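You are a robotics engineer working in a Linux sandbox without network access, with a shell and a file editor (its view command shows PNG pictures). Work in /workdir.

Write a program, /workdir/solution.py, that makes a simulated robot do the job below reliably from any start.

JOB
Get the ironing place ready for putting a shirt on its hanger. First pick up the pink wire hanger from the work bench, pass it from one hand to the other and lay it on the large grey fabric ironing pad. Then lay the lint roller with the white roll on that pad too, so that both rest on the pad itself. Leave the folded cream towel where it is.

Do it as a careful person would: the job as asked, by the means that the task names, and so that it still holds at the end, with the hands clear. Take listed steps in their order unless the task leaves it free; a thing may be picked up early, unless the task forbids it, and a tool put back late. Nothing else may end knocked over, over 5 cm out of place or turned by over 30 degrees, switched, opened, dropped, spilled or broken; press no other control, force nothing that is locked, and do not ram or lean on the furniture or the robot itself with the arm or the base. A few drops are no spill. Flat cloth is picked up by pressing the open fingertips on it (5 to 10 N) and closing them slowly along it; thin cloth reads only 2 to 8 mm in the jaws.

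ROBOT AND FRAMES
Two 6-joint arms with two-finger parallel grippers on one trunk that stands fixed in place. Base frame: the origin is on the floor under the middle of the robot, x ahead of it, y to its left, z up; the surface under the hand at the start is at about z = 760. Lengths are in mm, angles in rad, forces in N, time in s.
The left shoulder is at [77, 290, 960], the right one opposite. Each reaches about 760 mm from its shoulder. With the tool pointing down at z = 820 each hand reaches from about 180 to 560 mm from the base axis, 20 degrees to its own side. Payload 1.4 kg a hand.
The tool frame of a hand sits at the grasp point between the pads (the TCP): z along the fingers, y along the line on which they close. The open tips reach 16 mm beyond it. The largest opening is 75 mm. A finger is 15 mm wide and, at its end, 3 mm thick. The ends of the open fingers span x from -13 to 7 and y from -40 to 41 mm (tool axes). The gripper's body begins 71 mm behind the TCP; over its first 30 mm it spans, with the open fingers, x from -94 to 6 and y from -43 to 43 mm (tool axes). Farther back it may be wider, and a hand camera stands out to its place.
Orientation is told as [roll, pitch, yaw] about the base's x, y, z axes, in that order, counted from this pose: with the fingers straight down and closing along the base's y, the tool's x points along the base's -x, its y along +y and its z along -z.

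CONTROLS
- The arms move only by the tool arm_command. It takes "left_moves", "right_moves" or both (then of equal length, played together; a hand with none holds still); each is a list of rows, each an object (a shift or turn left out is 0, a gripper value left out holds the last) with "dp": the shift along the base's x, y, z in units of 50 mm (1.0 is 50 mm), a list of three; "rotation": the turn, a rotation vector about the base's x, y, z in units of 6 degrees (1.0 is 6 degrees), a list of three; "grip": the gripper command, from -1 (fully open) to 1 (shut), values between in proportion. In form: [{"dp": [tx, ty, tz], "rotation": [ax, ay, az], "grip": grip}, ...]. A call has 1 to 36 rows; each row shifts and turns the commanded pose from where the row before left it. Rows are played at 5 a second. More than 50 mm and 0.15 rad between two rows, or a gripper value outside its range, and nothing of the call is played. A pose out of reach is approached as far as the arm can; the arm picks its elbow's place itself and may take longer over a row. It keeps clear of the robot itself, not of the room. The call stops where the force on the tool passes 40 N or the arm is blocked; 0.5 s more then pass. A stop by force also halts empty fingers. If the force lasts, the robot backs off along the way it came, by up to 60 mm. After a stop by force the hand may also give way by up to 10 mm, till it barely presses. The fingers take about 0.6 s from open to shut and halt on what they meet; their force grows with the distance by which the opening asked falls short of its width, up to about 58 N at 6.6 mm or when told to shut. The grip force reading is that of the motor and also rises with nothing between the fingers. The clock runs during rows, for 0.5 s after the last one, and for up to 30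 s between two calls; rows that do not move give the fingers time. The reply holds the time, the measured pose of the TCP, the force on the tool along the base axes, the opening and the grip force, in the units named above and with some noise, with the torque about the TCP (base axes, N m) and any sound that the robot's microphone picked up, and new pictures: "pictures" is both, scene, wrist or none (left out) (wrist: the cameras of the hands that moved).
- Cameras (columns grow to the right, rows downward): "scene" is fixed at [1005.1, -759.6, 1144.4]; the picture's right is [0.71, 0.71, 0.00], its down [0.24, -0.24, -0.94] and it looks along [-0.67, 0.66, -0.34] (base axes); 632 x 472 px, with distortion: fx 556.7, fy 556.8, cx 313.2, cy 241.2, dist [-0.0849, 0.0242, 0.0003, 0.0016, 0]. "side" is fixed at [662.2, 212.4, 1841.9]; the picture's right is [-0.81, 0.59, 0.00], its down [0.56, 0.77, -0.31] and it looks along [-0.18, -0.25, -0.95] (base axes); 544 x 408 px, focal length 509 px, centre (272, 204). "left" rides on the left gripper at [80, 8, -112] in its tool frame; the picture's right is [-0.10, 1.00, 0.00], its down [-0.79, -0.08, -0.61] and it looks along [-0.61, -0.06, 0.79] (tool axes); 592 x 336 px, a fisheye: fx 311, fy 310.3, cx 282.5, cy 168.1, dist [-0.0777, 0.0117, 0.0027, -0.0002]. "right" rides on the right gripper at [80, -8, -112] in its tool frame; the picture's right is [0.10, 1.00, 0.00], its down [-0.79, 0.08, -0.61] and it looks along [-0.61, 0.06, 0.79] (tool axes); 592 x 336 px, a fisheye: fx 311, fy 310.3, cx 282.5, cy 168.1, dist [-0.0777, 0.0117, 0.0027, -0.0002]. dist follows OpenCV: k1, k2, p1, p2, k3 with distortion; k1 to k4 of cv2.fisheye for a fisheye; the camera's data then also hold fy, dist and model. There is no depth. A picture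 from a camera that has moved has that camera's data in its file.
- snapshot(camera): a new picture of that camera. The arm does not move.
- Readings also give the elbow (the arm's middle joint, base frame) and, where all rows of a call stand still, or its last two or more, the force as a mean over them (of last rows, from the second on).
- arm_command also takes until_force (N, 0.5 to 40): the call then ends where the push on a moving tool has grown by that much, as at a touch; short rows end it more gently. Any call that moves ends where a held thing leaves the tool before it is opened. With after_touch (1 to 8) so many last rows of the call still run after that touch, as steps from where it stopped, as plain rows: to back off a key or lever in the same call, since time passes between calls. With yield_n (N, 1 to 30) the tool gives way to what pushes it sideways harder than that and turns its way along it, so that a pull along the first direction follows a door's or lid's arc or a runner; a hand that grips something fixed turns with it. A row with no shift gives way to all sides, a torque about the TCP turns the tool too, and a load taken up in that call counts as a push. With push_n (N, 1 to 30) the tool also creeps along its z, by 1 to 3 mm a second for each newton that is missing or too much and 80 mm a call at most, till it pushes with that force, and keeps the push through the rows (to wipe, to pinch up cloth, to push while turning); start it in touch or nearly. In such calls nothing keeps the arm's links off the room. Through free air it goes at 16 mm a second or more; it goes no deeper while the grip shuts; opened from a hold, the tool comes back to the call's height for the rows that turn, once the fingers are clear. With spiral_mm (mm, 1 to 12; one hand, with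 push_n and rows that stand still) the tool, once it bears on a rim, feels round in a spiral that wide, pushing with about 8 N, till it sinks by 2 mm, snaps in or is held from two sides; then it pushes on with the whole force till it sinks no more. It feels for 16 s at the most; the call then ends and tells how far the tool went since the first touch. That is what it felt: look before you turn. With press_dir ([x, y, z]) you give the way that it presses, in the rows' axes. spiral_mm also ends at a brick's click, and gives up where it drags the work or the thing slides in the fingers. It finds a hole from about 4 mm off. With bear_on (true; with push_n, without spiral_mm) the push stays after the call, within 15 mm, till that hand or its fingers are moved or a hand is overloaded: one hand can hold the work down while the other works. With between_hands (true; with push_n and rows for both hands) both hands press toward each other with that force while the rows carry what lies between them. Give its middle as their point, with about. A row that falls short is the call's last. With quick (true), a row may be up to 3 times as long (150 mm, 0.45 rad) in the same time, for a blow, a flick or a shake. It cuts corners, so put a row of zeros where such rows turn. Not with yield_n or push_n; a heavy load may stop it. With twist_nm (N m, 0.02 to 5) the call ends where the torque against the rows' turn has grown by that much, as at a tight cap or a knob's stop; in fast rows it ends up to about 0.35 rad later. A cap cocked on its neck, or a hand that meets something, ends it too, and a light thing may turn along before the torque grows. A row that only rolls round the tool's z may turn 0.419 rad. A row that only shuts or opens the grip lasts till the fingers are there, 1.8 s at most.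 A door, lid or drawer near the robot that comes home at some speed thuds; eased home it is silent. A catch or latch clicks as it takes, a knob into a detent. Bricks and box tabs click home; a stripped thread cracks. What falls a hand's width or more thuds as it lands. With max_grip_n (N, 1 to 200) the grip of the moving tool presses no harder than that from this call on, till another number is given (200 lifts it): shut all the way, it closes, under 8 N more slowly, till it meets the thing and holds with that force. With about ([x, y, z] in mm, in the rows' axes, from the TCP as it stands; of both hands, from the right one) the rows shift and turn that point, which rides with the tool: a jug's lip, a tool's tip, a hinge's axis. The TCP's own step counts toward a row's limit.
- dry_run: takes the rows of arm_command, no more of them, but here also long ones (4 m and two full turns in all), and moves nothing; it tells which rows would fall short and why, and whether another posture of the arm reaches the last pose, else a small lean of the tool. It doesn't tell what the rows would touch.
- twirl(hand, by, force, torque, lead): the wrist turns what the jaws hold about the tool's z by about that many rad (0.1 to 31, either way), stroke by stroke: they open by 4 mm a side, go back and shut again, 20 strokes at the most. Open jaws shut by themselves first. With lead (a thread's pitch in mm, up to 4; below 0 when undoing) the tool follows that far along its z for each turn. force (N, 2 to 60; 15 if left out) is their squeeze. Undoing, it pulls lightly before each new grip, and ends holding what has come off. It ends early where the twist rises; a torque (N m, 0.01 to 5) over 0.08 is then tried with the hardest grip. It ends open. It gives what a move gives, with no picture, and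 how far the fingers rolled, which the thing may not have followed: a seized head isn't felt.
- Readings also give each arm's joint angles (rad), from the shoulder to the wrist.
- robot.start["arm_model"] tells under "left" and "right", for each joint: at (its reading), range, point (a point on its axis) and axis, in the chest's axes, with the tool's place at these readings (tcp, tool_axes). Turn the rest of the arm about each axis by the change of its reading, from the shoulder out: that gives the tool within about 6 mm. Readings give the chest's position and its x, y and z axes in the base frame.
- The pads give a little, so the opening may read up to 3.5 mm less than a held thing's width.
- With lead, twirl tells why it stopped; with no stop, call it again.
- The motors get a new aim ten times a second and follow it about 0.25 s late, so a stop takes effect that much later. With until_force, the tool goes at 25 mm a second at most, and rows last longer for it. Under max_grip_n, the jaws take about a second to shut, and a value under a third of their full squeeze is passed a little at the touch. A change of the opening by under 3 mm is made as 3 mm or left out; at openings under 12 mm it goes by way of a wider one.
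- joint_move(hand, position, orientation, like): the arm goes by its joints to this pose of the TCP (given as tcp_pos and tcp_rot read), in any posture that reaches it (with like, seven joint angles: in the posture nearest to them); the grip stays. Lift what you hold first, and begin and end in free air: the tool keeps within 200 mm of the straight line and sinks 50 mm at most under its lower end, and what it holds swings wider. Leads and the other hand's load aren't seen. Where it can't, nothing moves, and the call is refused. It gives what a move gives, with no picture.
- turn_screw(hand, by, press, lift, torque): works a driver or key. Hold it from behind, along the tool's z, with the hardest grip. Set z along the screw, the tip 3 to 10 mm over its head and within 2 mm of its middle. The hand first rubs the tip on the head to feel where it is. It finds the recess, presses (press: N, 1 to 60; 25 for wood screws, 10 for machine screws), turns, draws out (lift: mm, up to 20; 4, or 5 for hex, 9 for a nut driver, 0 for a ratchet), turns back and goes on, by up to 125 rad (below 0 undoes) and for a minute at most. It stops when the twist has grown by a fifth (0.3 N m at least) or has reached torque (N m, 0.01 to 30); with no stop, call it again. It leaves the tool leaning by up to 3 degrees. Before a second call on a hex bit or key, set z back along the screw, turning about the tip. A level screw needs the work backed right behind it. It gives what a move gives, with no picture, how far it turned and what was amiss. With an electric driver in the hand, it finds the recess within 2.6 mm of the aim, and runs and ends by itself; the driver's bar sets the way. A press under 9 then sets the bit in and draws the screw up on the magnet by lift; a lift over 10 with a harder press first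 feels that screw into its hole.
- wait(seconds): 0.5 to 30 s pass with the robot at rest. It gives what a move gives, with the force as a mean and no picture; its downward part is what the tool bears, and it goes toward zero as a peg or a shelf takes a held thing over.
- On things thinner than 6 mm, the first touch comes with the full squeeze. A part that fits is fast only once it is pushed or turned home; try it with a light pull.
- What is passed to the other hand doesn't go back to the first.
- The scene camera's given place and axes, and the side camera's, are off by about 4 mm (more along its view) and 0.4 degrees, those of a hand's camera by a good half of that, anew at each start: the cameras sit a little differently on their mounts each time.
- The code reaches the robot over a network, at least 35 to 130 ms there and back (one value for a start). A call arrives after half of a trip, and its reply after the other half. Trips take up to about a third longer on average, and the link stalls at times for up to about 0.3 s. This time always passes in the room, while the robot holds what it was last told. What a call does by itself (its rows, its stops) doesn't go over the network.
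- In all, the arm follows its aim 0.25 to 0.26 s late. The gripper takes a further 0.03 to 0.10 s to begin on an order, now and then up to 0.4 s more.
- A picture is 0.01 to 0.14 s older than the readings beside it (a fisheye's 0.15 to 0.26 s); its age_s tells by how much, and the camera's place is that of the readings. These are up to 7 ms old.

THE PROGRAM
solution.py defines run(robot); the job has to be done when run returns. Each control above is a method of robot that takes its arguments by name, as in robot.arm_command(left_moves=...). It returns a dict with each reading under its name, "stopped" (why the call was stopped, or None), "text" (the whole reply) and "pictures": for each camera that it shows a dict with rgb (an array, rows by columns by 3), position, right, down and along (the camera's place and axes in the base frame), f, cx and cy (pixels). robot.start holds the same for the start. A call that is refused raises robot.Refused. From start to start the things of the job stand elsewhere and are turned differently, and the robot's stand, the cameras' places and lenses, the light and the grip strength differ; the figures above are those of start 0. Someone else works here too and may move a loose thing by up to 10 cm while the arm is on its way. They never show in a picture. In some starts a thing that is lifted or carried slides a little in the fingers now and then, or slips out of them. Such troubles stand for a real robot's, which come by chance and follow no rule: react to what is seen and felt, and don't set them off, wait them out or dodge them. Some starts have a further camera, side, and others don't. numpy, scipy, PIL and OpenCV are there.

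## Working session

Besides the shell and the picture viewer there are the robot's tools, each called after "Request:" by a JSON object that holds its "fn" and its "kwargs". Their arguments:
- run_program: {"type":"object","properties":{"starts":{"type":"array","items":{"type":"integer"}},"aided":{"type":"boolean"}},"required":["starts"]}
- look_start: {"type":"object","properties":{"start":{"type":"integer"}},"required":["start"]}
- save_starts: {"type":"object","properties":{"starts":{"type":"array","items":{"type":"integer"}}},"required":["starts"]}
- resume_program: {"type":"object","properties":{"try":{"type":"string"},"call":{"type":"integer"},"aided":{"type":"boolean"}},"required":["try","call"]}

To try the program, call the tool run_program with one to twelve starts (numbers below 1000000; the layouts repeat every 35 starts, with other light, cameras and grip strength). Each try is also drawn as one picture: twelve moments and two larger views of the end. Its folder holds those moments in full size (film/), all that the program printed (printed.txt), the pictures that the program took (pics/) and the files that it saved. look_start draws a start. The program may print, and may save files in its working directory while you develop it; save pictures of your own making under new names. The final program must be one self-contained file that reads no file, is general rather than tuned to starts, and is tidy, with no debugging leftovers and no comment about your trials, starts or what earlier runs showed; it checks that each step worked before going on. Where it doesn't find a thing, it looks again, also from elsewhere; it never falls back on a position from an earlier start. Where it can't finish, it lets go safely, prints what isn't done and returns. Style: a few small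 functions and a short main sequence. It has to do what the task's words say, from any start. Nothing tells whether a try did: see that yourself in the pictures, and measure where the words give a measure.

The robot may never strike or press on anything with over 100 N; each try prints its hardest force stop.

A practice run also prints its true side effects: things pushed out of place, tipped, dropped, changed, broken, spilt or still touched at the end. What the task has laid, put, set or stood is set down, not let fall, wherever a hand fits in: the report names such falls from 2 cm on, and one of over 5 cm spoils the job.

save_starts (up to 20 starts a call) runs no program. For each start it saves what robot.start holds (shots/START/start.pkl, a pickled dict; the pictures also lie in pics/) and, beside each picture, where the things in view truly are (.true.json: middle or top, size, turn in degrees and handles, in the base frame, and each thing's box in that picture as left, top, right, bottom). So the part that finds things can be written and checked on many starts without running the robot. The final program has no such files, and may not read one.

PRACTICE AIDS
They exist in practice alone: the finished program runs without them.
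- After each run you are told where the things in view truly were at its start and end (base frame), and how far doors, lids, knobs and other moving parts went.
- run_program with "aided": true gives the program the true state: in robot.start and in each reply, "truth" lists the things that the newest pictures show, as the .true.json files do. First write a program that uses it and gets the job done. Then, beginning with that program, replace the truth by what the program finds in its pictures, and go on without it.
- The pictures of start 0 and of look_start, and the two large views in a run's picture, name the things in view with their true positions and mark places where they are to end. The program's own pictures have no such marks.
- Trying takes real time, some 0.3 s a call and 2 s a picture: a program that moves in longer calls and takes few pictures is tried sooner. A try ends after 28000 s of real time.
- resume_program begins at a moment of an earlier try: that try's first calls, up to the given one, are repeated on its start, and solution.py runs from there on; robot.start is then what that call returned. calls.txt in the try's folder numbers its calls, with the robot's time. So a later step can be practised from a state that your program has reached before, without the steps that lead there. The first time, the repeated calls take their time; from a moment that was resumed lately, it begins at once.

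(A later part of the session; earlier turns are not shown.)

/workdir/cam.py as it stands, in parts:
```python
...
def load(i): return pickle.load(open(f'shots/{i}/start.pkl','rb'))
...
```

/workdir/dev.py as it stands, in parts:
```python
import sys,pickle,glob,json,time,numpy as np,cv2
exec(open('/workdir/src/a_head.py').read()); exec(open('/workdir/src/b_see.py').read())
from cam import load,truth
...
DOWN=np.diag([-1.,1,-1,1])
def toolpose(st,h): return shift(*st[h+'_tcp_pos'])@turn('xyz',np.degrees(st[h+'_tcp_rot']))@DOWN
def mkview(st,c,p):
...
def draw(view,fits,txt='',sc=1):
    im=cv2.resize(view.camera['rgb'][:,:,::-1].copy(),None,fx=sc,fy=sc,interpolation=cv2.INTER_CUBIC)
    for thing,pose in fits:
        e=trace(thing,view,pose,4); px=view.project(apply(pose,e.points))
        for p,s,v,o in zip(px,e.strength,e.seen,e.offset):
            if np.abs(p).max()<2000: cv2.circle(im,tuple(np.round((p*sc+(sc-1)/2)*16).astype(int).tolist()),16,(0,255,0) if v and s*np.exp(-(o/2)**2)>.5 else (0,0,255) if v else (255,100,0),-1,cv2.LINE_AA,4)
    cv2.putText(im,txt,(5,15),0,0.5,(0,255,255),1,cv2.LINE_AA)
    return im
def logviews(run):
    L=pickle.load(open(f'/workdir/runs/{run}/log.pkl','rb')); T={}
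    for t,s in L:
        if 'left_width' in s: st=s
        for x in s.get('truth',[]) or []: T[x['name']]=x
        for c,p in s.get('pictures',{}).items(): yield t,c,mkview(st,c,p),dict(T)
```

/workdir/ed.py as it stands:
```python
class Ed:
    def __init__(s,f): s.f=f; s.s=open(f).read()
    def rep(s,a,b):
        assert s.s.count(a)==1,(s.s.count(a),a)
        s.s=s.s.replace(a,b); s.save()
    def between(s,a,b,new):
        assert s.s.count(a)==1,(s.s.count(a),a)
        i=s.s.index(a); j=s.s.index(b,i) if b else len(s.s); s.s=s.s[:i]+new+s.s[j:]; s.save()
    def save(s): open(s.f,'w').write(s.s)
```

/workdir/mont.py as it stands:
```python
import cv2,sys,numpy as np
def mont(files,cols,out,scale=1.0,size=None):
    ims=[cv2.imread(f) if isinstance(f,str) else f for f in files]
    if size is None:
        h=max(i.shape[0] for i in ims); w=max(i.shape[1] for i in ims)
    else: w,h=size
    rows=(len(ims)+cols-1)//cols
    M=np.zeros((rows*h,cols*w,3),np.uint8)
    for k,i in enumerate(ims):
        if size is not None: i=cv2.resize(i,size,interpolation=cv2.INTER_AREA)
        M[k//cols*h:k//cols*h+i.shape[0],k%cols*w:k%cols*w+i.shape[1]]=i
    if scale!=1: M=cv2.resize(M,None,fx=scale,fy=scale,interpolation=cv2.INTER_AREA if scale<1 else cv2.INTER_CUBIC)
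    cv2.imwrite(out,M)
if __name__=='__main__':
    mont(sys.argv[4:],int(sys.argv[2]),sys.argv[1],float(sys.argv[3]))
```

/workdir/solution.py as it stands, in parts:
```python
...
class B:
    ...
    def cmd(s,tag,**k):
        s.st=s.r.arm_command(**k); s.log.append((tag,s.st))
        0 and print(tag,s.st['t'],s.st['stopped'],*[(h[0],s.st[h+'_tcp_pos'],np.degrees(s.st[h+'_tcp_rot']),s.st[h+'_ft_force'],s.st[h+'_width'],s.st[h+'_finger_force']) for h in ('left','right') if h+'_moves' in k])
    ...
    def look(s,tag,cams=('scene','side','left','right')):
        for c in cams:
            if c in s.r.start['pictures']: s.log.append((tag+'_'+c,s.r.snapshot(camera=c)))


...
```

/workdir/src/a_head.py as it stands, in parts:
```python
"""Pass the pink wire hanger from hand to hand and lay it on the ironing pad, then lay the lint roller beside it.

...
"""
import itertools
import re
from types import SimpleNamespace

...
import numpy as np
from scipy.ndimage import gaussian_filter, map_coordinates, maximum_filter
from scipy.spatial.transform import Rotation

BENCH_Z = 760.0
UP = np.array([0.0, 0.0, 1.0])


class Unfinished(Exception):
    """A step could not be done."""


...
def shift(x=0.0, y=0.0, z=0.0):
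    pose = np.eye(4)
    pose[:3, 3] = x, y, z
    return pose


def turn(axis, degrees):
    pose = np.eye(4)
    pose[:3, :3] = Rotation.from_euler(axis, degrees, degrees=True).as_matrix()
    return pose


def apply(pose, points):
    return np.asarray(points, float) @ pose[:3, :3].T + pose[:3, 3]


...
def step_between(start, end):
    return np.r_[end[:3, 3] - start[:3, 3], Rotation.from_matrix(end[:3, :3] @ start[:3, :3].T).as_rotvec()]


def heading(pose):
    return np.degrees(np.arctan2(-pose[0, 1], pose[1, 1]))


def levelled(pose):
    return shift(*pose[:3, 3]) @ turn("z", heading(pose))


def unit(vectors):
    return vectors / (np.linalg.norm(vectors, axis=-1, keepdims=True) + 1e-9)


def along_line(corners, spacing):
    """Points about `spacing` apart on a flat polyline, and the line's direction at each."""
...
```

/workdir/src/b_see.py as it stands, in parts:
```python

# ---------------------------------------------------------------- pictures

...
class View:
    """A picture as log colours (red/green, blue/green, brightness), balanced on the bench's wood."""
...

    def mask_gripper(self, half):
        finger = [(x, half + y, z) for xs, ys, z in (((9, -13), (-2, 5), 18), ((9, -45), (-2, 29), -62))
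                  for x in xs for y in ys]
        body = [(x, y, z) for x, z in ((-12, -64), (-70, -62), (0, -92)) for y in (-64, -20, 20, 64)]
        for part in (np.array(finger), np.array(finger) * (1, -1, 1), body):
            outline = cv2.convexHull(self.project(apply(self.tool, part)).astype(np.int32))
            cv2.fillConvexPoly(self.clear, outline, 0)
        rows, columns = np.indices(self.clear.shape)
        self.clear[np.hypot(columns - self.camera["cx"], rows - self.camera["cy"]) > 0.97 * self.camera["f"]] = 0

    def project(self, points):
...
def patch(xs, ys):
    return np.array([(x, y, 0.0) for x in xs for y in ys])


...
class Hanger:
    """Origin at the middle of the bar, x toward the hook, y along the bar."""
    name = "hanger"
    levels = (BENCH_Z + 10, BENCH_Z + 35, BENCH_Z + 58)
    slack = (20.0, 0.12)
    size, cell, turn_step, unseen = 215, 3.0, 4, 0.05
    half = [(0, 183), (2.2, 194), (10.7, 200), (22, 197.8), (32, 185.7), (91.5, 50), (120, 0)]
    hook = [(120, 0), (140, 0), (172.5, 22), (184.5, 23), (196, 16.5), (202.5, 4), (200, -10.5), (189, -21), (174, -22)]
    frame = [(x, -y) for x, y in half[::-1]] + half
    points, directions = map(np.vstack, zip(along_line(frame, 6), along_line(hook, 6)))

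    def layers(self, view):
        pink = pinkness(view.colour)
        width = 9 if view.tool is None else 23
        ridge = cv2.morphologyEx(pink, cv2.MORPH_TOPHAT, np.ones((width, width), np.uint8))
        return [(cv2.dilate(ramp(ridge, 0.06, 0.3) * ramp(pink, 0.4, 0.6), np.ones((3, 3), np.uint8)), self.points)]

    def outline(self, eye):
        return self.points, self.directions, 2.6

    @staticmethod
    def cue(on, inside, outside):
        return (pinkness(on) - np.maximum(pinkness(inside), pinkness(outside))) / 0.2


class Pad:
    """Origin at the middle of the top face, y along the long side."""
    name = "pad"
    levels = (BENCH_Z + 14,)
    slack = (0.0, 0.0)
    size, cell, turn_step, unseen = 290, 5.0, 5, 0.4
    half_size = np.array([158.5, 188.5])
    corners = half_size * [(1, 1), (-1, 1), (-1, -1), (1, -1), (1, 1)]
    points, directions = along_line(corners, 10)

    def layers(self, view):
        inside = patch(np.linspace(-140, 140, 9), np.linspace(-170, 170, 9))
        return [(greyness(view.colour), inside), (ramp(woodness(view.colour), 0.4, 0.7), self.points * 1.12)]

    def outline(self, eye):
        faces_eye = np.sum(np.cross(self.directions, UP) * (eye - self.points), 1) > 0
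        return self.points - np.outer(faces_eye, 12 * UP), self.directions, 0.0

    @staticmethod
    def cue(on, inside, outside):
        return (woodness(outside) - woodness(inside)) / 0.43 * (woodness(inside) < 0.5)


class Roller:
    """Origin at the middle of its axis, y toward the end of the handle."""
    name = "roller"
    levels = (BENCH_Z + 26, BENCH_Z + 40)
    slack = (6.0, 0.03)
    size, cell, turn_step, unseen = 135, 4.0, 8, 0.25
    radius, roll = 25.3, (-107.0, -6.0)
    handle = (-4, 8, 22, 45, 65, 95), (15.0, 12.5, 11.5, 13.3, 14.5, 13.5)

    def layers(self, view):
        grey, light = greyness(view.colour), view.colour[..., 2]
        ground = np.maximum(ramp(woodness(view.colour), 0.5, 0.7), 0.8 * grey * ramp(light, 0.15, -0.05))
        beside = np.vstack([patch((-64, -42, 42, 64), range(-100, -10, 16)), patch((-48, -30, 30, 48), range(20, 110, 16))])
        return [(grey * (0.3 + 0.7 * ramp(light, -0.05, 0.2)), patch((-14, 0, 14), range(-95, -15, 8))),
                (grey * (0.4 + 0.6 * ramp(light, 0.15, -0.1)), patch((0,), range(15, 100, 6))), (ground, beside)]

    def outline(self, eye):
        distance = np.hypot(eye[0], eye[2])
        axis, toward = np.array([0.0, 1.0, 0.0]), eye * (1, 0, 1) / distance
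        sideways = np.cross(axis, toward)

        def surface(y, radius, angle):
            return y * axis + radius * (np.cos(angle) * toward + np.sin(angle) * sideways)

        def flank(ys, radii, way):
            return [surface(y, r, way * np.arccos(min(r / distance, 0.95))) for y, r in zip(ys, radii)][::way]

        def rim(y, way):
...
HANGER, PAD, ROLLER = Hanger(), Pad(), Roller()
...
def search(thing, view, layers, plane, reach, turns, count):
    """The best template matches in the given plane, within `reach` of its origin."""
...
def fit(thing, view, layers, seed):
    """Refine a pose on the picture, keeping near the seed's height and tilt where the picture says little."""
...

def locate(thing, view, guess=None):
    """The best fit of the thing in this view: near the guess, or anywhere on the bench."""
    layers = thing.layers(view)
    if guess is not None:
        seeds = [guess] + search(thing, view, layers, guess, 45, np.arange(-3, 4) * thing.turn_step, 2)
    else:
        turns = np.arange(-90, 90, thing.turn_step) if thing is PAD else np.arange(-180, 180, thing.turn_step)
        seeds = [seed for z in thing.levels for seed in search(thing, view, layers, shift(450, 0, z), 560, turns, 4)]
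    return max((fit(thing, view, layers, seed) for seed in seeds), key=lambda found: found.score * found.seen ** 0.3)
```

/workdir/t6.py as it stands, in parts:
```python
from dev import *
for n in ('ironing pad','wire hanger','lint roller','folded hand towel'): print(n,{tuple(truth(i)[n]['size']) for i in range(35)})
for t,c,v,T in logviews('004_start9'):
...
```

```bash
cd /workdir && cat > src/c_hand.py <<'E'


# ---------------------------------------------------------------- the hands

DOWN = np.diag([-1.0, 1.0, -1.0, 1.0])
STILL = [{}, {}]


def tool_pose(position, degrees):
    return shift(*position) @ turn("xyz", degrees) @ DOWN


def rows_through(poses, stride=25, swing=6):
    """Rows along straight lines through the poses. Yaw changes evenly, so the wrist stays within its range."""
    marks = [np.r_[p[:3, 3], Rotation.from_matrix((p @ DOWN)[:3, :3]).as_euler("xyz", degrees=True)] for p in poses]
    path = [poses[0]]
    for a, b in zip(marks, marks[1:]):
        count = 1 + int(max(np.linalg.norm((b - a)[:3]) / stride, np.linalg.norm((b - a)[3:]) / swing))
        path += [tool_pose(mark[:3], mark[3:]) for mark in np.linspace(a, b, count + 1)[1:]]
    return [{"dp": list(step[:3] / 50), "rotation": list(np.degrees(step[3:]) / 6)}
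            for step in map(step_between, path, path[1:])]


class Hand:
    """One arm with its camera. `load` is the thing that it holds, `held` that thing's pose in the tool frame."""

    def __init__(self, rig, side):
        self.rig, self.side, self.sign = rig, side, 1 if side == "left" else -1
        self.load = self.held = None
        self.lookouts = [tool_pose(place, (0, 0, yaw)) for place, yaw in LOOKOUTS[side]]

    @property
    def pose(self):
        readings = self.rig.readings
        return tool_pose(readings[f"{self.side}_tcp_pos"], np.degrees(readings[f"{self.side}_tcp_rot"]))

    @property
    def width(self):
        return self.rig.readings[f"{self.side}_width"]

    def play(self, rows, **options):
        """Play the rows; False if they were stopped. Raises where either hand has lost its load."""
        for first in range(0, len(rows), 36):
            reply = self.rig.robot.arm_command(**{f"{self.side}_moves": rows[first:first + 36]}, **options)
            self.rig.readings.update(reply)
            self.rig.check_loads()
            if reply["stopped"]:
                return False
        return True

    def can_reach(self, *poses):
        reply = self.rig.robot.dry_run(**{f"{self.side}_moves": rows_through([self.pose, *poses], 200, 45)})
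        return "would fall short" not in reply["text"]

    def move(self, *poses, within=8):
        """Go through the poses, then take up what the soft joints have left of the way."""
        for _ in range(4):
            self.play(rows_through([self.pose, *poses]) + STILL)
            poses = poses[-1:]
            if apart(self.pose, poses[0]) < within:
                return
        if apart(self.pose, poses[0]) > 25:
            raise Setback(f"the {self.side} hand can't get through")

    def open(self, opening):
        self.load = None
        if abs(self.width - opening) > 3:
            self.play([{"grip": 1 - opening / 37.5}] * 3)

    def shut(self):
        self.play([{"grip": 1}] * 4)

    def withdraw(self):
        """Back away along the fingers to a height above all that lies on the bench."""
        pose = self.pose
        self.move(pose @ shift(z=-np.clip((CLEAR_Z - pose[2, 3]) / -pose[2, 2], 1, 140)), within=20)

    def park(self):
        if apart(self.pose, self.lookouts[0]) > 25:
            self.withdraw()
            self.move(self.lookouts[0], within=25)

    def look(self):
        picture = self.rig.robot.snapshot(camera=self.side)["pictures"][self.side]
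        return View(picture, self.pose, self.width)


class Rig:
    """The robot's hands, its latest readings, and where each thing was last seen."""

    def __init__(self, robot):
        self.robot, self.readings, self.places = robot, dict(robot.start), {}
        self.fixed_cameras = [name for name in ("side", "scene") if name in robot.start["pictures"]]
        self.left, self.right = self.hands = Hand(self, "left"), Hand(self, "right")

    def check_loads(self):
        for hand in self.hands:
            if hand.load and hand.width < 1.5:
                thing, hand.load = hand.load, None
                raise Setback(f"the {thing.name} slipped out of the {hand.side} hand")

    def views(self, first):
        """Ever new views of the bench: from the given hand, the fixed cameras, then the free hands' lookouts."""
        if first:
            yield first.look()
        for name in self.fixed_cameras:
            yield View(self.robot.snapshot(camera=name)["pictures"][name])
        for lookouts in zip(*(hand.lookouts for hand in self.hands)):
            for hand, other, lookout in zip(self.hands, self.hands[::-1], lookouts):
                if not hand.load and not other.load:
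                    other.park()
                    hand.withdraw()
                    hand.move(lookout, within=25)
                    yield hand.look()

    def spot(self, thing, view):
        """The thing's pose if this view shows it well, looking first where it was last seen."""
        last = self.places.get(thing)
        for guess, reach in ((last, 45), (last, 140), (None, 560)) if last is not None else ((None, 560),):
            found = locate(thing, view, guess, reach)
            if found.score > thing.good and found.seen > (0.25 if reach < 100 else 0.5):
                self.places[thing] = found.pose
                return found.pose
        return None

    def find(self, *things, first=None):
        """The things' poses, all from one view."""
        for view in self.views(first):
            poses = list(itertools.takewhile(lambda pose: pose is not None, (self.spot(t, view) for t in things)))
            if len(poses) == len(things):
                return poses
        raise Setback(f"no view shows the {' with the '.join(thing.name for thing in things)}")
E
cat > src/d_job.py <<'E'


# ---------------------------------------------------------------- taking and laying

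def tool_on(pose, grip):
    """The tool's pose for a grip on a thing: across its axis, leaning along it and rolled about it."""
    site = shift(*apply(pose, (0, grip.along, 0))) @ turn("z", (heading(pose) + 90) % 180 - 90)
    sign = grip.hand.sign
    return site @ turn("y", grip.roll) @ turn("zx", (-90 * sign, -grip.lean * sign)) @ DOWN @ shift(z=-grip.short)


def strain(hand, tool, grip):
    """Grows as a pose nears the end of the arm's reach or the plate that the arms stand on."""
    stretch = np.linalg.norm(apply(tool, (0, 0, -260))[:2] - (60, 300 * hand.sign))
    return max(stretch - 430, 0) / 15 + max(205 + grip.opening / 2 - grip.roll - tool[0, 3], 0) / 5


def choose_grip(hands, thing, pose, sites, goal=None):
    """The easiest grip with which one of the hands reaches the thing and can bring it to goal(pose)."""
    options, end = [], goal and goal(pose)
    for hand, (along, opening, cost), lean, roll in itertools.product(hands, sites, LEANS, ROLLS):
        grip = SimpleNamespace(hand=hand, along=along, opening=opening, lean=lean, roll=roll)
        grip.short = 5 + opening / 2 * np.sin(np.radians(max(abs(roll) - 12, 0))) * (thing is ROLLER) * 0.6
        own_end = hand.sign * pose[1, 1] * along > 0
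        if thing is ROLLER and not own_end and (lean > 15 or 0 < along < 60):
            continue
        tool = tool_on(pose, grip)
        tools = [tool] if end is None else [tool, end @ np.linalg.inv(pose) @ tool]
        cost += abs(lean - 15) / 10 + abs(roll) / 10 + 1.5 * (not own_end and thing is ROLLER)
        options.append((cost + sum(strain(hand, t, grip) for t in tools), grip, tools))
    for _, grip, tools in sorted(options, key=lambda option: option[0])[:40]:
        grip.hand.open(grip.opening)
        if grip.hand.can_reach(*[p for tool in tools for p in (tool @ shift(z=-HOVER), tool, shift(z=LIFT) @ tool)]):
            return grip
    raise Setback(f"the {thing.name} is out of reach")


def close_in(rig, thing, grip):
    """Steer toward the thing by the hand's own camera; False if it is not quite where it was thought to be."""
    hand = grip.hand
    for distance, allowed in ((HOVER, 20), (40, 12)):
        aim = tool_on(rig.places[thing], grip)
        hand.move(aim @ shift(z=-distance), within=distance / 10)
        pose = rig.spot(thing, hand.look())
        if pose is None:
            raise Setback(f"the {hand.side} hand doesn't see the {thing.name}")
        if apart(aim, tool_on(pose, grip)) > allowed:
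            hand.move(aim @ shift(z=-HOVER), within=20)
            return False
    return True


def take(rig, hands, thing, sites, goal=None):
    """Grip the thing with one of the hands, and return that hand."""
    for _ in range(6):
        grip = choose_grip(hands, thing, rig.places[thing], sites, goal)
        hand = grip.hand
        for other in rig.hands:
            if other is not hand and not other.load:
                other.park()
        hand.withdraw()
        if close_in(rig, thing, grip):
            break
    else:
        raise Setback(f"the {thing.name} doesn't stay in one place")
    tool = tool_on(rig.places[thing], grip)
    hand.move(tool @ shift(z=-28), within=3)
    for _ in range(3):
        if hand.play(rows_through([hand.pose, tool], 8) + STILL, until_force=10) or apart(hand.pose, tool) < 16:
            break
    hand.shut()
    if abs(hand.width - thing.thickness(grip.along)) > 1.5 + 0.15 * thing.thickness(grip.along):
        hand.open(grip.opening)
        raise Setback(f"the {hand.side} hand missed the {thing.name}")
    hand.load, hand.held, hand.opening = thing, np.linalg.inv(hand.pose) @ rig.places[thing], grip.opening
    return hand


def check_hold(rig, hand):
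    """Look how the load sits in the fingers now, and return the view."""
    view, expected = hand.look(), hand.pose @ hand.held
    found = locate(hand.load, view, expected, 45)
    if found.score > hand.load.good:
        hand.held = np.linalg.inv(hand.pose) @ found.pose
    rig.places[hand.load] = hand.pose @ hand.held
    return view


def pick_up(rig, hands, thing, goal):
    """Find the thing on the bench, lift it, and return the hand that holds it."""
    for hand in hands:
        if hand.load is thing:
            return hand
    rig.find(thing)
    hand = take(rig, hands, thing, thing.sites(hands, rig.places[thing]), goal)
    hand.move(shift(z=LIFT) @ hand.pose, within=20)
    check_hold(rig, hand)
    return hand


def set_down(rig, hand, goal, landmarks):
    """Lower the load onto the pad at goal(pose), steering by the landmarks; let go and back away."""
    thing = hand.load

    def aim():
        return goal(hand.pose @ hand.held) @ np.linalg.inv(hand.held)

    for _ in range(3):
        hover = shift(z=LIFT) @ aim()
        hand.move(hover, within=12)
        view = check_hold(rig, hand)
        if thing is ROLLER:
            view.mask(apply(rig.places[ROLLER], ROLLER.hull))
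        for landmark in landmarks:
            rig.spot(landmark, view)
        if apart(hover, shift(z=LIFT) @ aim()) < 20:
            break
    hand.move(shift(z=30) @ aim(), within=5)
    hand.play([{}], push_n=2, press_dir=[0, 0, -1])
    rig.places[thing] = hand.pose @ hand.held
    hand.open(hand.opening)
    hand.withdraw()


# ---------------------------------------------------------------- the job

def nearest(poses, pose):
    return max(poses, key=lambda option: option[:3, 1] @ pose[:3, 1])


def either_way(pose):
    return pose, pose @ turn("z", 180)


def room_for_roller(pad, hanger):
    """The roller's poses on the pad that keep clear of the hanger and the edges, and how clear."""
    wire = cKDTree(apply(np.linalg.inv(pad) @ hanger, np.vstack([HANGER.points, HANGER.clips]))[:, :2])
    along = np.arange(-95, 96, 10.0)
    radius = np.where(along < 0, ROLLER.radius, 14)
    spots = np.array(list(itertools.product(range(-130, 131, 10), range(-160, 161, 10), range(-177, 180, 6))), float)
    angle = np.radians(spots[:, 2:])
    axis = np.dstack([spots[:, :1] - along * np.sin(angle), spots[:, 1:2] + along * np.cos(angle)])
    to_edge = (PAD.half_size - np.abs(axis)).min(2) - radius
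    to_wire = wire.query(axis, distance_upper_bound=90)[0] - radius - 10
    return spots, np.minimum(to_edge, to_wire).min(1)


def rests_on_pad(thing, pose, pad):
    on_pad = np.linalg.inv(pad) @ pose
    points = apply(on_pad, thing.points)
    inside = np.all(np.abs(points[:, :2]) < PAD.half_size + 5, 1)
    return inside.mean() > 0.9 and np.abs(points[:, 2] - thing.radius).max() < 25


def pass_hanger(rig):
    def meeting(pose):
        return nearest(either_way(shift(*MEETING)), pose)

    right = pick_up(rig, [rig.right], HANGER, meeting)
    right.move(meeting(right.pose @ right.held) @ np.linalg.inv(right.held), within=15)
    check_hold(rig, right)
    held_at = apply(np.linalg.inv(right.held), (0, 0, 0))[1]
    sites = [site for site in HANGER.sites([rig.left], rig.places[HANGER]) if abs(site[0] - held_at) > 170]
    take(rig, [rig.left], HANGER, sites, lambda pose: hanger_goal(rig, pose))
    right.open(40)
    right.move(right.pose @ shift(z=-70), within=20)
    right.park()


def hanger_goal(rig, pose):
    return nearest([pad @ shift(-36, -8, HANGER.radius) @ turn("z", 33) for pad in either_way(rig.places[PAD])], pose)


def lay_hanger(rig):
    def goal(pose):
        return hanger_goal(rig, pose)

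    set_down(rig, pick_up(rig, [rig.left], HANGER, goal), goal, [PAD])
    if not rests_on_pad(HANGER, *rig.find(HANGER, PAD, first=rig.left)):
        raise Setback("the hanger doesn't rest on the pad")


def lay_roller(rig):
    pad, hanger = rig.places[PAD], rig.places[HANGER]
    spots, clearance = room_for_roller(pad, hanger)

    def goal(pose):
        swing = np.abs((spots[:, 2] + heading(pad) - heading(pose) + 180) % 360 - 180)
        x, y, angle = spots[np.argmax(np.minimum(clearance, 25) - swing / 15 - 100 * (swing > 80))]
        beside_hanger = np.linalg.inv(hanger) @ pad @ shift(x, y, ROLLER.radius) @ turn("z", angle)
        return rig.places[HANGER] @ beside_hanger

    hand = pick_up(rig, rig.hands, ROLLER, goal)
    set_down(rig, hand, goal, [HANGER])
    roller, hanger, pad = rig.find(ROLLER, HANGER, PAD, first=hand)
    gap = cKDTree(apply(hanger, HANGER.points)).query(apply(roller, ROLLER.points) - ROLLER.radius * UP)[0].min()
    if gap < 18 or not rests_on_pad(ROLLER, roller, pad):
        raise Setback("the roller doesn't rest on the pad itself")


def persist(step, rig, tries=5):
    for _ in range(tries):
        try:
            return step(rig)
        except Setback as setback:
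            print(f"Setback: {setback}.")
            for hand in rig.hands:
                if not hand.load:
                    hand.withdraw()
    raise Unfinished(step.__name__)


def run(robot):
    rig = Rig(robot)
    try:
        rig.find(PAD)
        for step in (pass_hanger, lay_hanger, lay_roller):
            persist(step, rig)
    except Unfinished as left_over:
        print(f"Not done: {left_over}")
    for hand in rig.hands:
        hand.park()
E
python3 - <<'E'
from ed import Ed
e=Ed('src/a_head.py')
e.rep("import itertools\nimport re\n","import itertools\n")
e.rep("from scipy.ndimage import gaussian_filter, map_coordinates, maximum_filter\n","from scipy.ndimage import gaussian_filter\nfrom scipy.spatial import cKDTree\n")
e.rep('''UP = np.array([0.0, 0.0, 1.0])
''','''CLEAR_Z = 890.0  # a hand at this height passes over all that lies on the bench
HOVER, LIFT = 100.0, 80.0
MEETING = (380.0, 35.0, 890.0)  # where the hanger changes hands
LEANS, ROLLS = (8, 15, 22, 30), (0, -10, -20, -30, 10, 20, 30)
LOOKOUTS = {"left": [((230, 280, 990), -90), ((300, 130, 980), -90), ((330, 20, 950), -90), ((300, 250, 980), 0)],
            "right": [((230, -480, 990), 90), ((300, -330, 980), 90), ((330, -150, 950), 90), ((300, -300, 980), 0)]}
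UP = np.array([0.0, 0.0, 1.0])
''')
e.rep('''class Unfinished(Exception):
    """A step could not be done."""
''','''class Setback(Exception):
    """Something went wrong that another try may mend."""


class Unfinished(Exception):
    """A step could not be done."""
''')
e.rep('''def heading(pose):''','''def apart(a, b):
    """How far two poses differ, counting a degree as about two millimetres."""
    return np.linalg.norm(step_between(a, b) * (1, 1, 1, 100, 100, 100))


def heading(pose):''')
e.between('def levelled','def unit','')
e=Ed('src/b_see.py')
e.rep('''            outline = cv2.convexHull(self.project(apply(self.tool, part)).astype(np.int32))
            cv2.fillConvexPoly(self.clear, outline, 0)
''','''            self.mask(apply(self.tool, part))
''')
e.rep('''    def mask_gripper''','''    def mask(self, corners):
        cv2.fillConvexPoly(self.clear, cv2.convexHull(self.project(corners).astype(np.int32)), 0)

    def mask_gripper''')
e.rep('''    size, cell, turn_step, unseen = 215, 3.0, 4, 0.05
''','''    size, cell, turn_step, unseen, good = 215, 3.0, 4, 0.05, 0.62
    radius = 2.6
''')
e.rep('''along_line(hook, 6)))

''','''along_line(hook, 6)))
    clips = patch((-22,), (-135, -110, 110, 135))

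    @staticmethod
    def sites(hands, pose):
        way = np.sign(pose[1, 1])
        if hands[0].sign < 0:
            return [(-155 * way, 32, 0), (-75 * way, 32, 3), (-30 * way, 32, 4)]
        return [(30 * way, 32, 0), (75 * way, 32, 1), (155 * way, 32, 2), (-30 * way, 32, 2)]

    @staticmethod
    def thickness(along):
        return 3.5

''')
e.rep("return self.points, self.directions, 2.6","return self.points, self.directions, self.radius")
e.rep("size, cell, turn_step, unseen = 290, 5.0, 5, 0.4","size, cell, turn_step, unseen, good = 290, 5.0, 5, 0.4, 0.6")
e.rep("size, cell, turn_step, unseen = 135, 4.0, 8, 0.25","size, cell, turn_step, unseen, good = 135, 4.0, 8, 0.25, 0.6")
e.rep('''14.5, 13.5)

''','''14.5, 13.5)
    points = patch((0,), range(-105, 106, 10))
    hull = np.array([(r * np.cos(a), y, r * np.sin(a)) for y, r in ((-109, 28), (-55, 28), (-4, 28), (110, 17))
                     for a in np.arange(12) * np.pi / 6])

    @staticmethod
    def sites(hands, pose):
        return [(45, 52, 0), (70, 52, 1), (-45, 72, 0), (-75, 72, 1)]

    def thickness(self, along):
        return 2 * (self.radius if along < 0 else np.interp(along, *self.handle))

''')
e.between('def locate',None,'''def locate(thing, view, guess=None, reach=560):
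    """The best fit of the thing in this view: within reach of the guess, or anywhere on the bench."""
    layers = thing.layers(view)
    if guess is not None:
        turns = np.arange(-3, 4) * thing.turn_step if reach < 100 else np.arange(-40, 41, thing.turn_step)
        seeds = [guess] + search(thing, view, layers, guess, reach, turns, 3)
    else:
        turns = np.arange(-90, 90, thing.turn_step) if thing is PAD else np.arange(-180, 180, thing.turn_step)
        seeds = [seed for z in thing.levels for seed in search(thing, view, layers, shift(450, 0, z), reach, turns, 4)]
    fits = [fit(thing, view, layers, seed) for seed in seeds]
    for _ in range(3):
        best = max(fits, key=lambda found: found.score * found.seen ** 0.3)
        fits.append(fit(thing, view, layers, best.pose))
    return best
''')
E
cat > src/z_dev.py <<'E'


# ---- development log
import pickle as _pickle, sys as _sys, time as _time, traceback as _tb
_LOG = []
_locate, _run, _choose = locate, run, choose_grip


def _where():
    f, names = _sys._getframe(2), []
    while f and f.f_code.co_name != "run":
        if not f.f_code.co_name.startswith(("<", "_")) and f.f_code.co_name not in ("persist", "play"):
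            names.append(f.f_code.co_name)
        f = f.f_back
    return "/".join(names[::-1])


def locate(thing, view, guess=None, reach=560):
    found = _locate(thing, view, guess, reach)
    _LOG.append(("fit", _where(), dict(thing=thing.name, guess=guess, reach=reach, pose=found.pose, score=found.score, seen=found.seen)))
    return found


def choose_grip(*a, **k):
    grip = _choose(*a, **k)
    _LOG.append(("grip", _where(), {n: (v.side if n == "hand" else v) for n, v in vars(grip).items()}))
    return grip


class _Logged:
    def __init__(self, robot):
        self._robot = robot

    def __getattr__(self, name):
        target = getattr(self._robot, name)
        if name in ("start", "Refused"):
            return target

        def call(**k):
            reply = target(**k)
            _LOG.append((name, _where(), reply, k))
            return reply
        return call


def print(*a, _p=print):
    _LOG.append(("print", "", " ".join(map(str, a))))
    _p(*a)


def run(robot):
    _LOG.append(("start", "", robot.start))
    try:
        globals().get("_experiment", _run)(_Logged(robot))
    except BaseException:
        _LOG.append(("print", "", _tb.format_exc()))
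        raise
    finally:
        _pickle.dump(_LOG, open("log.pkl", "wb"))
E
cat > build.sh <<'E'
#!/bin/bash
cd /workdir
if [ "$1" = final ]; then cat src/a_head.py src/b_see.py src/c_hand.py src/d_job.py > solution.py
else cat src/a_head.py src/b_see.py src/c_hand.py src/d_job.py src/z_dev.py $1 > solution.py; fi
python3 -c "import ast;ast.parse(open('solution.py').read())" && wc -l solution.py
E
chmod +x build.sh; ./build.sh
cat > lg.py <<'E'
import sys,pickle,glob,numpy as np,cv2
for f in 'a_head b_see c_hand d_job'.split(): exec(open(f'/workdir/src/{f}.py').read())
from mont import mont
from dev import tpose,draw
np.set_printoptions(precision=1,suppress=True,linewidth=190)
TH={t.name:t for t in (HANGER,PAD,ROLLER)}
NAME={'hanger':'wire hanger','pad':'ironing pad','roller':'lint roller','towel':'folded hand towel'}
def find_run(r): return sorted(glob.glob(f'/workdir/runs/*_start{r}' if str(r).isdigit() else f'/workdir/runs/{r}'))[-1]
def events(r):
    L=pickle.load(open(find_run(r)+'/log.pkl','rb')); T={}; st=None; view=None; n=0
    for e in L:
        kind,where,d=e[:3]
        if kind in('start','arm_command','snapshot','dry_run','wait','joint_move'):
            n+=kind!='start'
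            if 'left_width' in d: st=d
            for x in d.get('truth',[]) or []: T[x['name']]=x
            if kind=='snapshot':
                c=e[3]['camera']; p=d['pictures'][c]
                view=(c,p,tool_pose(st[c+'_tcp_pos'],np.degrees(st[c+'_tcp_rot'])),st[c+'_width']) if c in('left','right') else (c,p)
        yield SimpleNamespace(n=n,kind=kind,where=where,d=d,k=e[3] if len(e)>3 else {},st=st,T=dict(T),view=view)
def I(x): return ' '.join(str(int(round(v))) for v in x)
def tr(T,n):
    t=T.get(NAME[n]); return '' if t is None else f"[{I(t['centre'])} y{t['yaw']:.0f} t{t['tilt']}]"
def show(r,lo=0,hi=999,brief=False):
    for e in events(r):
        if not lo<=e.n<=hi: continue
        d=e.d
        if e.kind=='arm_command' and not brief or e.kind=='arm_command' and (d['stopped'] or 'short' in d['text'] or 'reach' in d['text']):
            h='left' if 'left_moves' in e.k else 'right'
            extra=(d['stopped'] or '')[:70] or ('SHORT '+d['text'].split('\n')[-1][:90] if 'reach' in d['text'] else '')
            print(f"{e.n} {d['t']:.0f}s {e.where.split('/',1)[-1]} {h[0]} n{len(e.k[h+'_moves'])} [{I(d[h+'_tcp_pos'])}|{I(np.degrees(d[h+'_tcp_rot']))}] F[{I(d[h+'_ft_force'])}] w{d[h+'_width']} {extra}")
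        elif e.kind=='dry_run' and 'fall short' in d['text'] and not brief: print(e.n,'  dry',d['text'][:130].replace('\n',' '))
        elif e.kind=='fit':
            print(f"{e.n}   {e.where.split('/')[-2]} {e.view[0]} {d['thing']} r{d['reach']} {d['score']:.2f}/{d['seen']:.2f} [{I(d['pose'][:3,3])} h{heading(d['pose']):.0f}]",('d['+I(step_between(d['guess'],d['pose'])*[1,1,1,57,57,57])+']') if d['guess'] is not None else '',tr(e.T,d['thing']))
        elif e.kind=='grip': print(e.n,'  GRIP',*[f'{k}={v if isinstance(v,str) else round(float(v))}' for k,v in d.items()])
        elif e.kind=='print': print(e.n,'  >>',d)
def pics(r,ns=None,cols=3,out='/workdir/v/a.png',scale=1):
    ims={}
    for e in events(r):
        if e.kind=='snapshot' and (ns is None or e.n in ns): ims[e.n]=(e,{})
        if e.kind=='fit' and e.n in ims: ims[e.n][1][e.d['thing']]=e.d
    L=[draw(View(*e.view[1:]),[(TH[k],f['pose']) for k,f in F.items()],f"{r} #{n} {e.view[0]} "+' '.join(f"{k} {f['score']:.2f}" for k,f in F.items())) for n,(e,F) in ims.items()]
    if out: mont(L,cols,out,scale,size=(592,336) if len({i.shape for i in L})>1 else None)
    return L
if __name__=='__main__':
    a=sys.argv
    if a[1]=='p': pics(a[2],[int(x) for x in a[3:]] or None,cols=3 if len(a)>3 else 4,scale=1 if len(a)>3 else .75)
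    else: show(a[2],*[int(x) for x in a[3:]],brief=a[1]=='b')
E
python3 -c "
import solution"
```

```text
811 solution.py
```

Request:
{"fn": "run_program", "kwargs": {"starts": [0], "aided": true}}

```text
start 0: the program crashed; ended at 296 s after 249 calls; force stops 0; side effects: hanger pink is still touched; picture: runs/008_start0/film.png
truly, at the start (base frame, mm): wire hanger middle [634.0, -200.0, 818.0], turned 90.0 degrees; ironing pad middle [520.0, 230.0, 767.0], turned 90.0 degrees; lint roller middle [401.0, -156.0, 786.0], turned 90.0 degrees; left bench drawer middle [462.0, 184.0, 632.0], slid to 0.0 (shut 0.0, open 330.0); folded hand towel middle [545.0, -191.0, 787.0], turned 90.0 degrees
truly, at the end (base frame, mm): wire hanger middle [320.0, 241.0, 995.0], turned 91.0 degrees; ironing pad middle [520.0, 230.0, 767.0], turned 90.0 degrees; lint roller middle [401.0, -156.0, 786.0], turned 90.0 degrees; bench light switch rocker middle [330.0, 495.0, 1243.0], turned to 7.0 degrees (shut -7.0, open 7.0); door handle middle [-57.0, 532.0, 1000.0], turned to -0.0 degrees (shut 0.0, open 40.0); folded hand towel middle [545.0, -191.0, 787.0], turned 90.0 degrees; left bench drawer middle [462.0, 184.0, 632.0], slid to 0.0 (shut 0.0, open 330.0); middle bench drawer middle [463.0, -270.0, 632.0], slid to 0.0 (shut 0.0, open 330.0)
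truly, parts that move: left bench drawer slides from 0 (shut) to 330 (open) mm: 0 at the start, 0 to 0 on the way, 0 at the end; bench light switch rocker turns from -7 (shut) to 7 (open) degrees: 7 at the start, 7 to 7 on the way, 7 at the end; door handle turns from 0 (shut) to 40 (open) degrees: -0 at the start, -0 to -0 on the way, -0 at the end; middle bench drawer slides from 0 (shut) to 330 (open) mm: 0 at the start, 0 to 0 on the way, 0 at the end; right bench drawer slides from 0 (shut) to 330 (open) mm: 0 at the start, 0 to 0 on the way, 0 at the end
Setback: the right hand can't get through.
Setback: the right hand can't get through.
Setback: the right hand can't get through.
Setback: the right hand can't get through.
Setback: the right hand can't get through.
Not done: pass_hanger
Traceback (most recent call last):
  File "solution.py", line 806, in run
    globals().get("_experiment", _run)(_Logged(robot))
    ~~~~~~~~~~~~~~~~~~~~~~~~~~~~~~~~~~^^^^^^^^^^^^^^^^
  File "solution.py", line 752, in run
    hand.park()
    ~~~~~~~~~^^
  File "solution.py", line 479, in park
    self.move(self.lookouts[0], within=25)
    ~~~~~~~~~^^^^^^^^^^^^^^^^^^^^^^^^^^^^^
  File "solution.py", line 461, in move
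    raise Setback(f"the {self.side} hand can't get through")
<run_path>.Setback: the right hand can't get through
```

```bash
cd /workdir && python3 lg.py s 0 0 60
```

```text
1   find side pad r560 0.91/0.76 [519 228 773 h0]  [520 230 767 y90 t0]
2   find side hanger r560 0.99/1.00 [540 -203 813 h-0]  [634 -200 818 y90 t90]
3 4s pick_up/take/choose_grip/choose_grip/open r n3 [274 -449 1010|-1 0 0] F[1 0 0] w31.6 
4   GRIP hand=right along=-155 opening=32 lean=15 roll=-20 short=5
5 5s pick_up/take/park/withdraw/move l n3 [301 140 968|0 0 0] F[0 1 0] w75.0 
6 9s pick_up/take/park/move l n17 [233 277 991|0 0 -90] F[1 -1 1] w75.0 
7 10s pick_up/take/withdraw/move r n3 [274 -448 1010|-1 0 0] F[-1 0 -2] w31.6 
8 15s pick_up/take/close_in/move r n19 [503 -385 911|-21 -14 95] F[-3 2 0] w31.6 
9   close_in right hanger r45 0.96/0.82 [547 -209 823 h0] d[6 -6 10 -2 -3 0] [634 -200 818 y90 t90]
10 17s pick_up/take/close_in/move r n5 [530 -378 869|-20 -14 96] F[-4 2 0] w31.6 
11   close_in right hanger r45 0.96/0.81 [544 -205 822 h0] d[-2 4 -1 0 0 0] [634 -200 818 y90 t90]
12 18s pick_up/take/move r n3 [541 -367 860|-22 -14 96] F[-1 0 1] w31.6 
13 19s pick_up/take/move r n3 [533 -367 854|-20 -14 96] F[-3 1 1] w31.6 
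14 21s pick_up/take/move r n3 [534 -368 855|-20 -14 96] F[-4 0 0] w31.6 
15 23s pick_up/take r n6 [544 -363 832|-20 -14 96] F[-2 1 0] w31.6 
16 24s pick_up/take/shut r n4 [544 -363 832|-20 -14 96] F[-4 1 1] w3.9 
17 26s pick_up/move r n6 [540 -363 899|-19 -14 95] F[-1 0 -2] w3.9 
18   pick_up right hanger r45 0.87/0.45 [544 -201 891 h-0] d[3 3 2 1 1 -1] [634 -200 882 y89 t92]
19 30s move r n14 [379 -126 903|-18 -14 95] F[4 1 0] w3.9 
20   pass_hanger right hanger r45 0.93/0.45 [381 35 895 h0] d[0 -1 0 0 0 0] [472 27 872 y90 t93]
21 32s take/choose_grip/choose_grip/open l n3 [232 277 991|0 0 -90] F[0 0 0] w32.5 
22   GRIP hand=left along=30 opening=32 lean=15 roll=0 short=5
23 33s take/withdraw/move l n3 [231 278 991|0 0 -90] F[-1 0 0] w32.5 
24 36s take/close_in/move l n12 [379 97 996|0 -15 -90] F[-3 3 -2] w32.5 
25   close_in left hanger r45 0.92/0.63 [378 35 870 h-1] d[-3 0 -25 -1 6 -1] [471 27 871 y90 t94]
26 37s take/close_in/move l n3 [382 92 997|0 -15 -90] F[-4 2 -3] w32.5 
27   GRIP hand=left along=30 opening=32 lean=15 roll=0 short=5
28 39s take/withdraw/move l n3 [382 91 998|0 -15 -90] F[-4 3 -3] w32.5 
29 40s take/close_in/move l n4 [380 90 970|-1 -15 -90] F[4 -2 2] w32.5 
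30   close_in left hanger r45 0.94/0.64 [379 34 871 h-1] d[1 0 1 0 0 0] [471 27 871 y90 t94]
31 42s take/close_in/move l n5 [379 75 919|1 -16 -92] F[1 0 1] w32.5 
32 43s take/close_in/move l n3 [379 76 912|0 -15 -91] F[-1 1 1] w32.5 
33   close_in left hanger r45 0.91/0.62 [382 33 871 h-1] d[3 -1 0 0 0 0] [471 27 870 y90 t94]
34 45s take/move l n3 [383 72 903|0 -15 -91] F[-1 1 2] w32.5 
35 47s take l n6 [381 64 876|0 -15 -91] F[0 1 2] w32.5 
36 49s take/shut l n4 [382 64 874|0 -15 -91] F[0 1 1] w3.6 
37 50s open r n3 [378 -127 903|-18 -14 95] F[2 0 0] w39.8 
38 52s move r n5 [361 -144 967|-18 -14 95] F[-1 1 -1] w39.8 
39 53s park/withdraw/move r n3 [361 -144 967|-18 -14 95] F[0 1 -2] w39.8 
40 56s park/move r n17 [251 -429 990|-3 -3 91] F[0 2 -1] w39.8 SHORT chest axes: [[1.0, 0.0, 0.0], [0.0, 1.0, 0.0], [0.0, 0.0, 1.0]]
41 57s park/move r n5 [250 -430 989|-3 -3 90] F[-2 2 -2] w39.8 SHORT chest axes: [[1.0, 0.0, 0.0], [0.0, 1.0, 0.0], [0.0, 0.0, 1.0]]
42 58s park/move r n5 [250 -432 990|-3 -2 90] F[-2 1 -2] w39.8 SHORT chest axes: [[1.0, 0.0, 0.0], [0.0, 1.0, 0.0], [0.0, 0.0, 1.0]]
43 58s park/move r n5 [249 -434 990|-2 -2 90] F[-1 1 -1] w39.8 SHORT chest axes: [[1.0, 0.0, 0.0], [0.0, 1.0, 0.0], [0.0, 0.0, 1.0]]
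43   >> Setback: the right hand can't get through.
44 60s move r n3 [249 -434 990|-2 -2 90] F[-1 0 -1] w39.8 
45   find side hanger r45 0.86/1.00 [377 24 871 h-0] d[-5 -9 0 -1 0 1] [470 27 869 y90 t94]
46 61s pick_up/take/choose_grip/choose_grip/open r n3 [248 -435 991|-2 -2 90] F[0 1 -1] w31.8 
47   GRIP hand=right along=-155 opening=32 lean=15 roll=0 short=5
48 62s pick_up/take/withdraw/move r n3 [248 -435 991|-3 -2 90] F[-1 1 -2] w31.8 
49 66s pick_up/take/close_in/move r n15 [376 -160 982|0 -14 90] F[-7 -3 -3] w31.8 
50   close_in right hanger r45 0.95/0.80 [385 32 887 h0] d[8 8 16 1 -5 1] [470 26 868 y90 t95]
51 68s pick_up/take/close_in/move r n5 [389 -135 938|-1 -15 91] F[0 0 2] w31.8 
52 69s pick_up/take/close_in/move r n3 [385 -135 933|0 -15 90] F[-2 -2 0] w31.8 
53   close_in right hanger r45 0.78/0.69 [381 33 887 h0] d[-5 1 0 0 0 0] [470 26 868 y90 t95]
54 71s pick_up/take/move r n3 [382 -130 924|0 -15 91] F[1 0 1] w31.8 
55 73s pick_up/take r n6 [382 -121 897|0 -15 90] F[1 0 3] w31.8 
56 75s pick_up/take/shut r n4 [380 -121 897|1 -15 91] F[0 0 2] w3.9 
57 76s pick_up/move r n6 [380 -131 954|1 -11 88] F[-2 -2 -8] w3.9 
58 78s pick_up/move r n3 [383 -128 968|1 -12 89] F[0 1 -10] w3.9 
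59   pick_up right hanger r45 0.47/0.45 [388 34 954 h-2] d[0 9 4 -1 -1 0] [473 16 914 y89 t79]
60 80s move r n5 [378 -110 924|-3 -21 93] F[2 2 2] w3.9 
```

```bash
cd /workdir && python3 - <<'E'
from ed import Ed
e=Ed('src/a_head.py')
e.rep('((230, -480, 990), 90)','((240, -470, 990), 45)')
e=Ed('src/c_hand.py')
e.between('    def move(self','    def open(self','''    def move(self, goal, within=8):
        """Go to the pose, taking up what the soft joints leave of the way; False if it stays far off."""
        for _ in range(4):
            if apart(self.pose, goal) > within:
                self.play(rows_through([self.pose, goal]) + STILL)
        return apart(self.pose, goal) < within + 15

''')
e.between('    def withdraw(self','    def look(self','''    def withdraw(self, height=CLEAR_Z):
        """Back away along the fingers to this height."""
        pose = self.pose
        self.move(pose @ shift(z=-max(height - pose[2, 3], 0) / max(-pose[2, 2], 0.5)), within=20)

    def park(self):
        self.withdraw(self.lookouts[0][2, 3] - 30)
        self.move(self.lookouts[0], within=25)

''')
e=Ed('src/d_job.py')
e.rep("((HOVER, 20), (40, 12))","((HOVER, 40), (40, 12))")
e.rep('''        if apart(aim, tool_on(pose, grip)) > allowed:
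''','''        if apart(aim, tool_on(pose, grip)) > allowed or not hand.can_reach(tool_on(pose, grip)):
''')
e.rep('''    right.open(40)
    right.move(right.pose @ shift(z=-70), within=20)
    right.park()
''','''    right.open(40)
''')
e.rep('''        return hanger_goal(rig, pose)

    set_down''','''        return hanger_goal(rig, pose)

    rig.right.park()
    set_down''')
e.rep('''    hand.open(hand.opening)
    hand.withdraw()
''','''    hand.open(hand.opening)
    hand.withdraw(CLEAR_Z + 30)
''')
e=Ed('lg.py')
e.rep("d['text'].split('\\n')[-1][:90] if","[l for l in d['text'].split('\\n') if 'reach' in l][0][:110] if")
E
./build.sh
```

```text
806 solution.py
```

Request:
{"fn": "run_program", "kwargs": {"starts": [0], "aided": true}}

```text
start 0: the program ran to its end; ended at 101 s after 74 calls; force stops 0; side effects: lint roller was let fall 3 cm into its place; picture: runs/009_start0/film.png
truly, at the start (base frame, mm): wire hanger middle [634.0, -200.0, 818.0], turned 90.0 degrees; ironing pad middle [520.0, 230.0, 767.0], turned 90.0 degrees; lint roller middle [401.0, -156.0, 786.0], turned 90.0 degrees; left bench drawer middle [462.0, 184.0, 632.0], slid to 0.0 (shut 0.0, open 330.0); folded hand towel middle [545.0, -191.0, 787.0], turned 90.0 degrees
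truly, at the end (base frame, mm): wire hanger middle [557.0, 272.0, 776.0], turned 123.0 degrees; ironing pad middle [520.0, 230.0, 767.0], turned 90.0 degrees; lint roller middle [443.0, 159.0, 800.0], turned 117.0 degrees; bench light switch rocker middle [330.0, 495.0, 1243.0], turned to 7.0 degrees (shut -7.0, open 7.0); door handle middle [-57.0, 532.0, 1000.0], turned to -0.0 degrees (shut 0.0, open 40.0); left bench drawer middle [462.0, 184.0, 632.0], slid to 0.0 (shut 0.0, open 330.0)
truly, parts that move: left bench drawer slides from 0 (shut) to 330 (open) mm: 0 at the start, 0 to 0 on the way, 0 at the end; bench light switch rocker turns from -7 (shut) to 7 (open) degrees: 7 at the start, 7 to 7 on the way, 7 at the end; door handle turns from 0 (shut) to 40 (open) degrees: -0 at the start, -0 to -0 on the way, -0 at the end; middle bench drawer slides from 0 (shut) to 330 (open) mm: 0 at the start, 0 to 0 on the way, 0 at the end; right bench drawer slides from 0 (shut) to 330 (open) mm: 0 at the start, 0 to 0 on the way, 0 at the end
```

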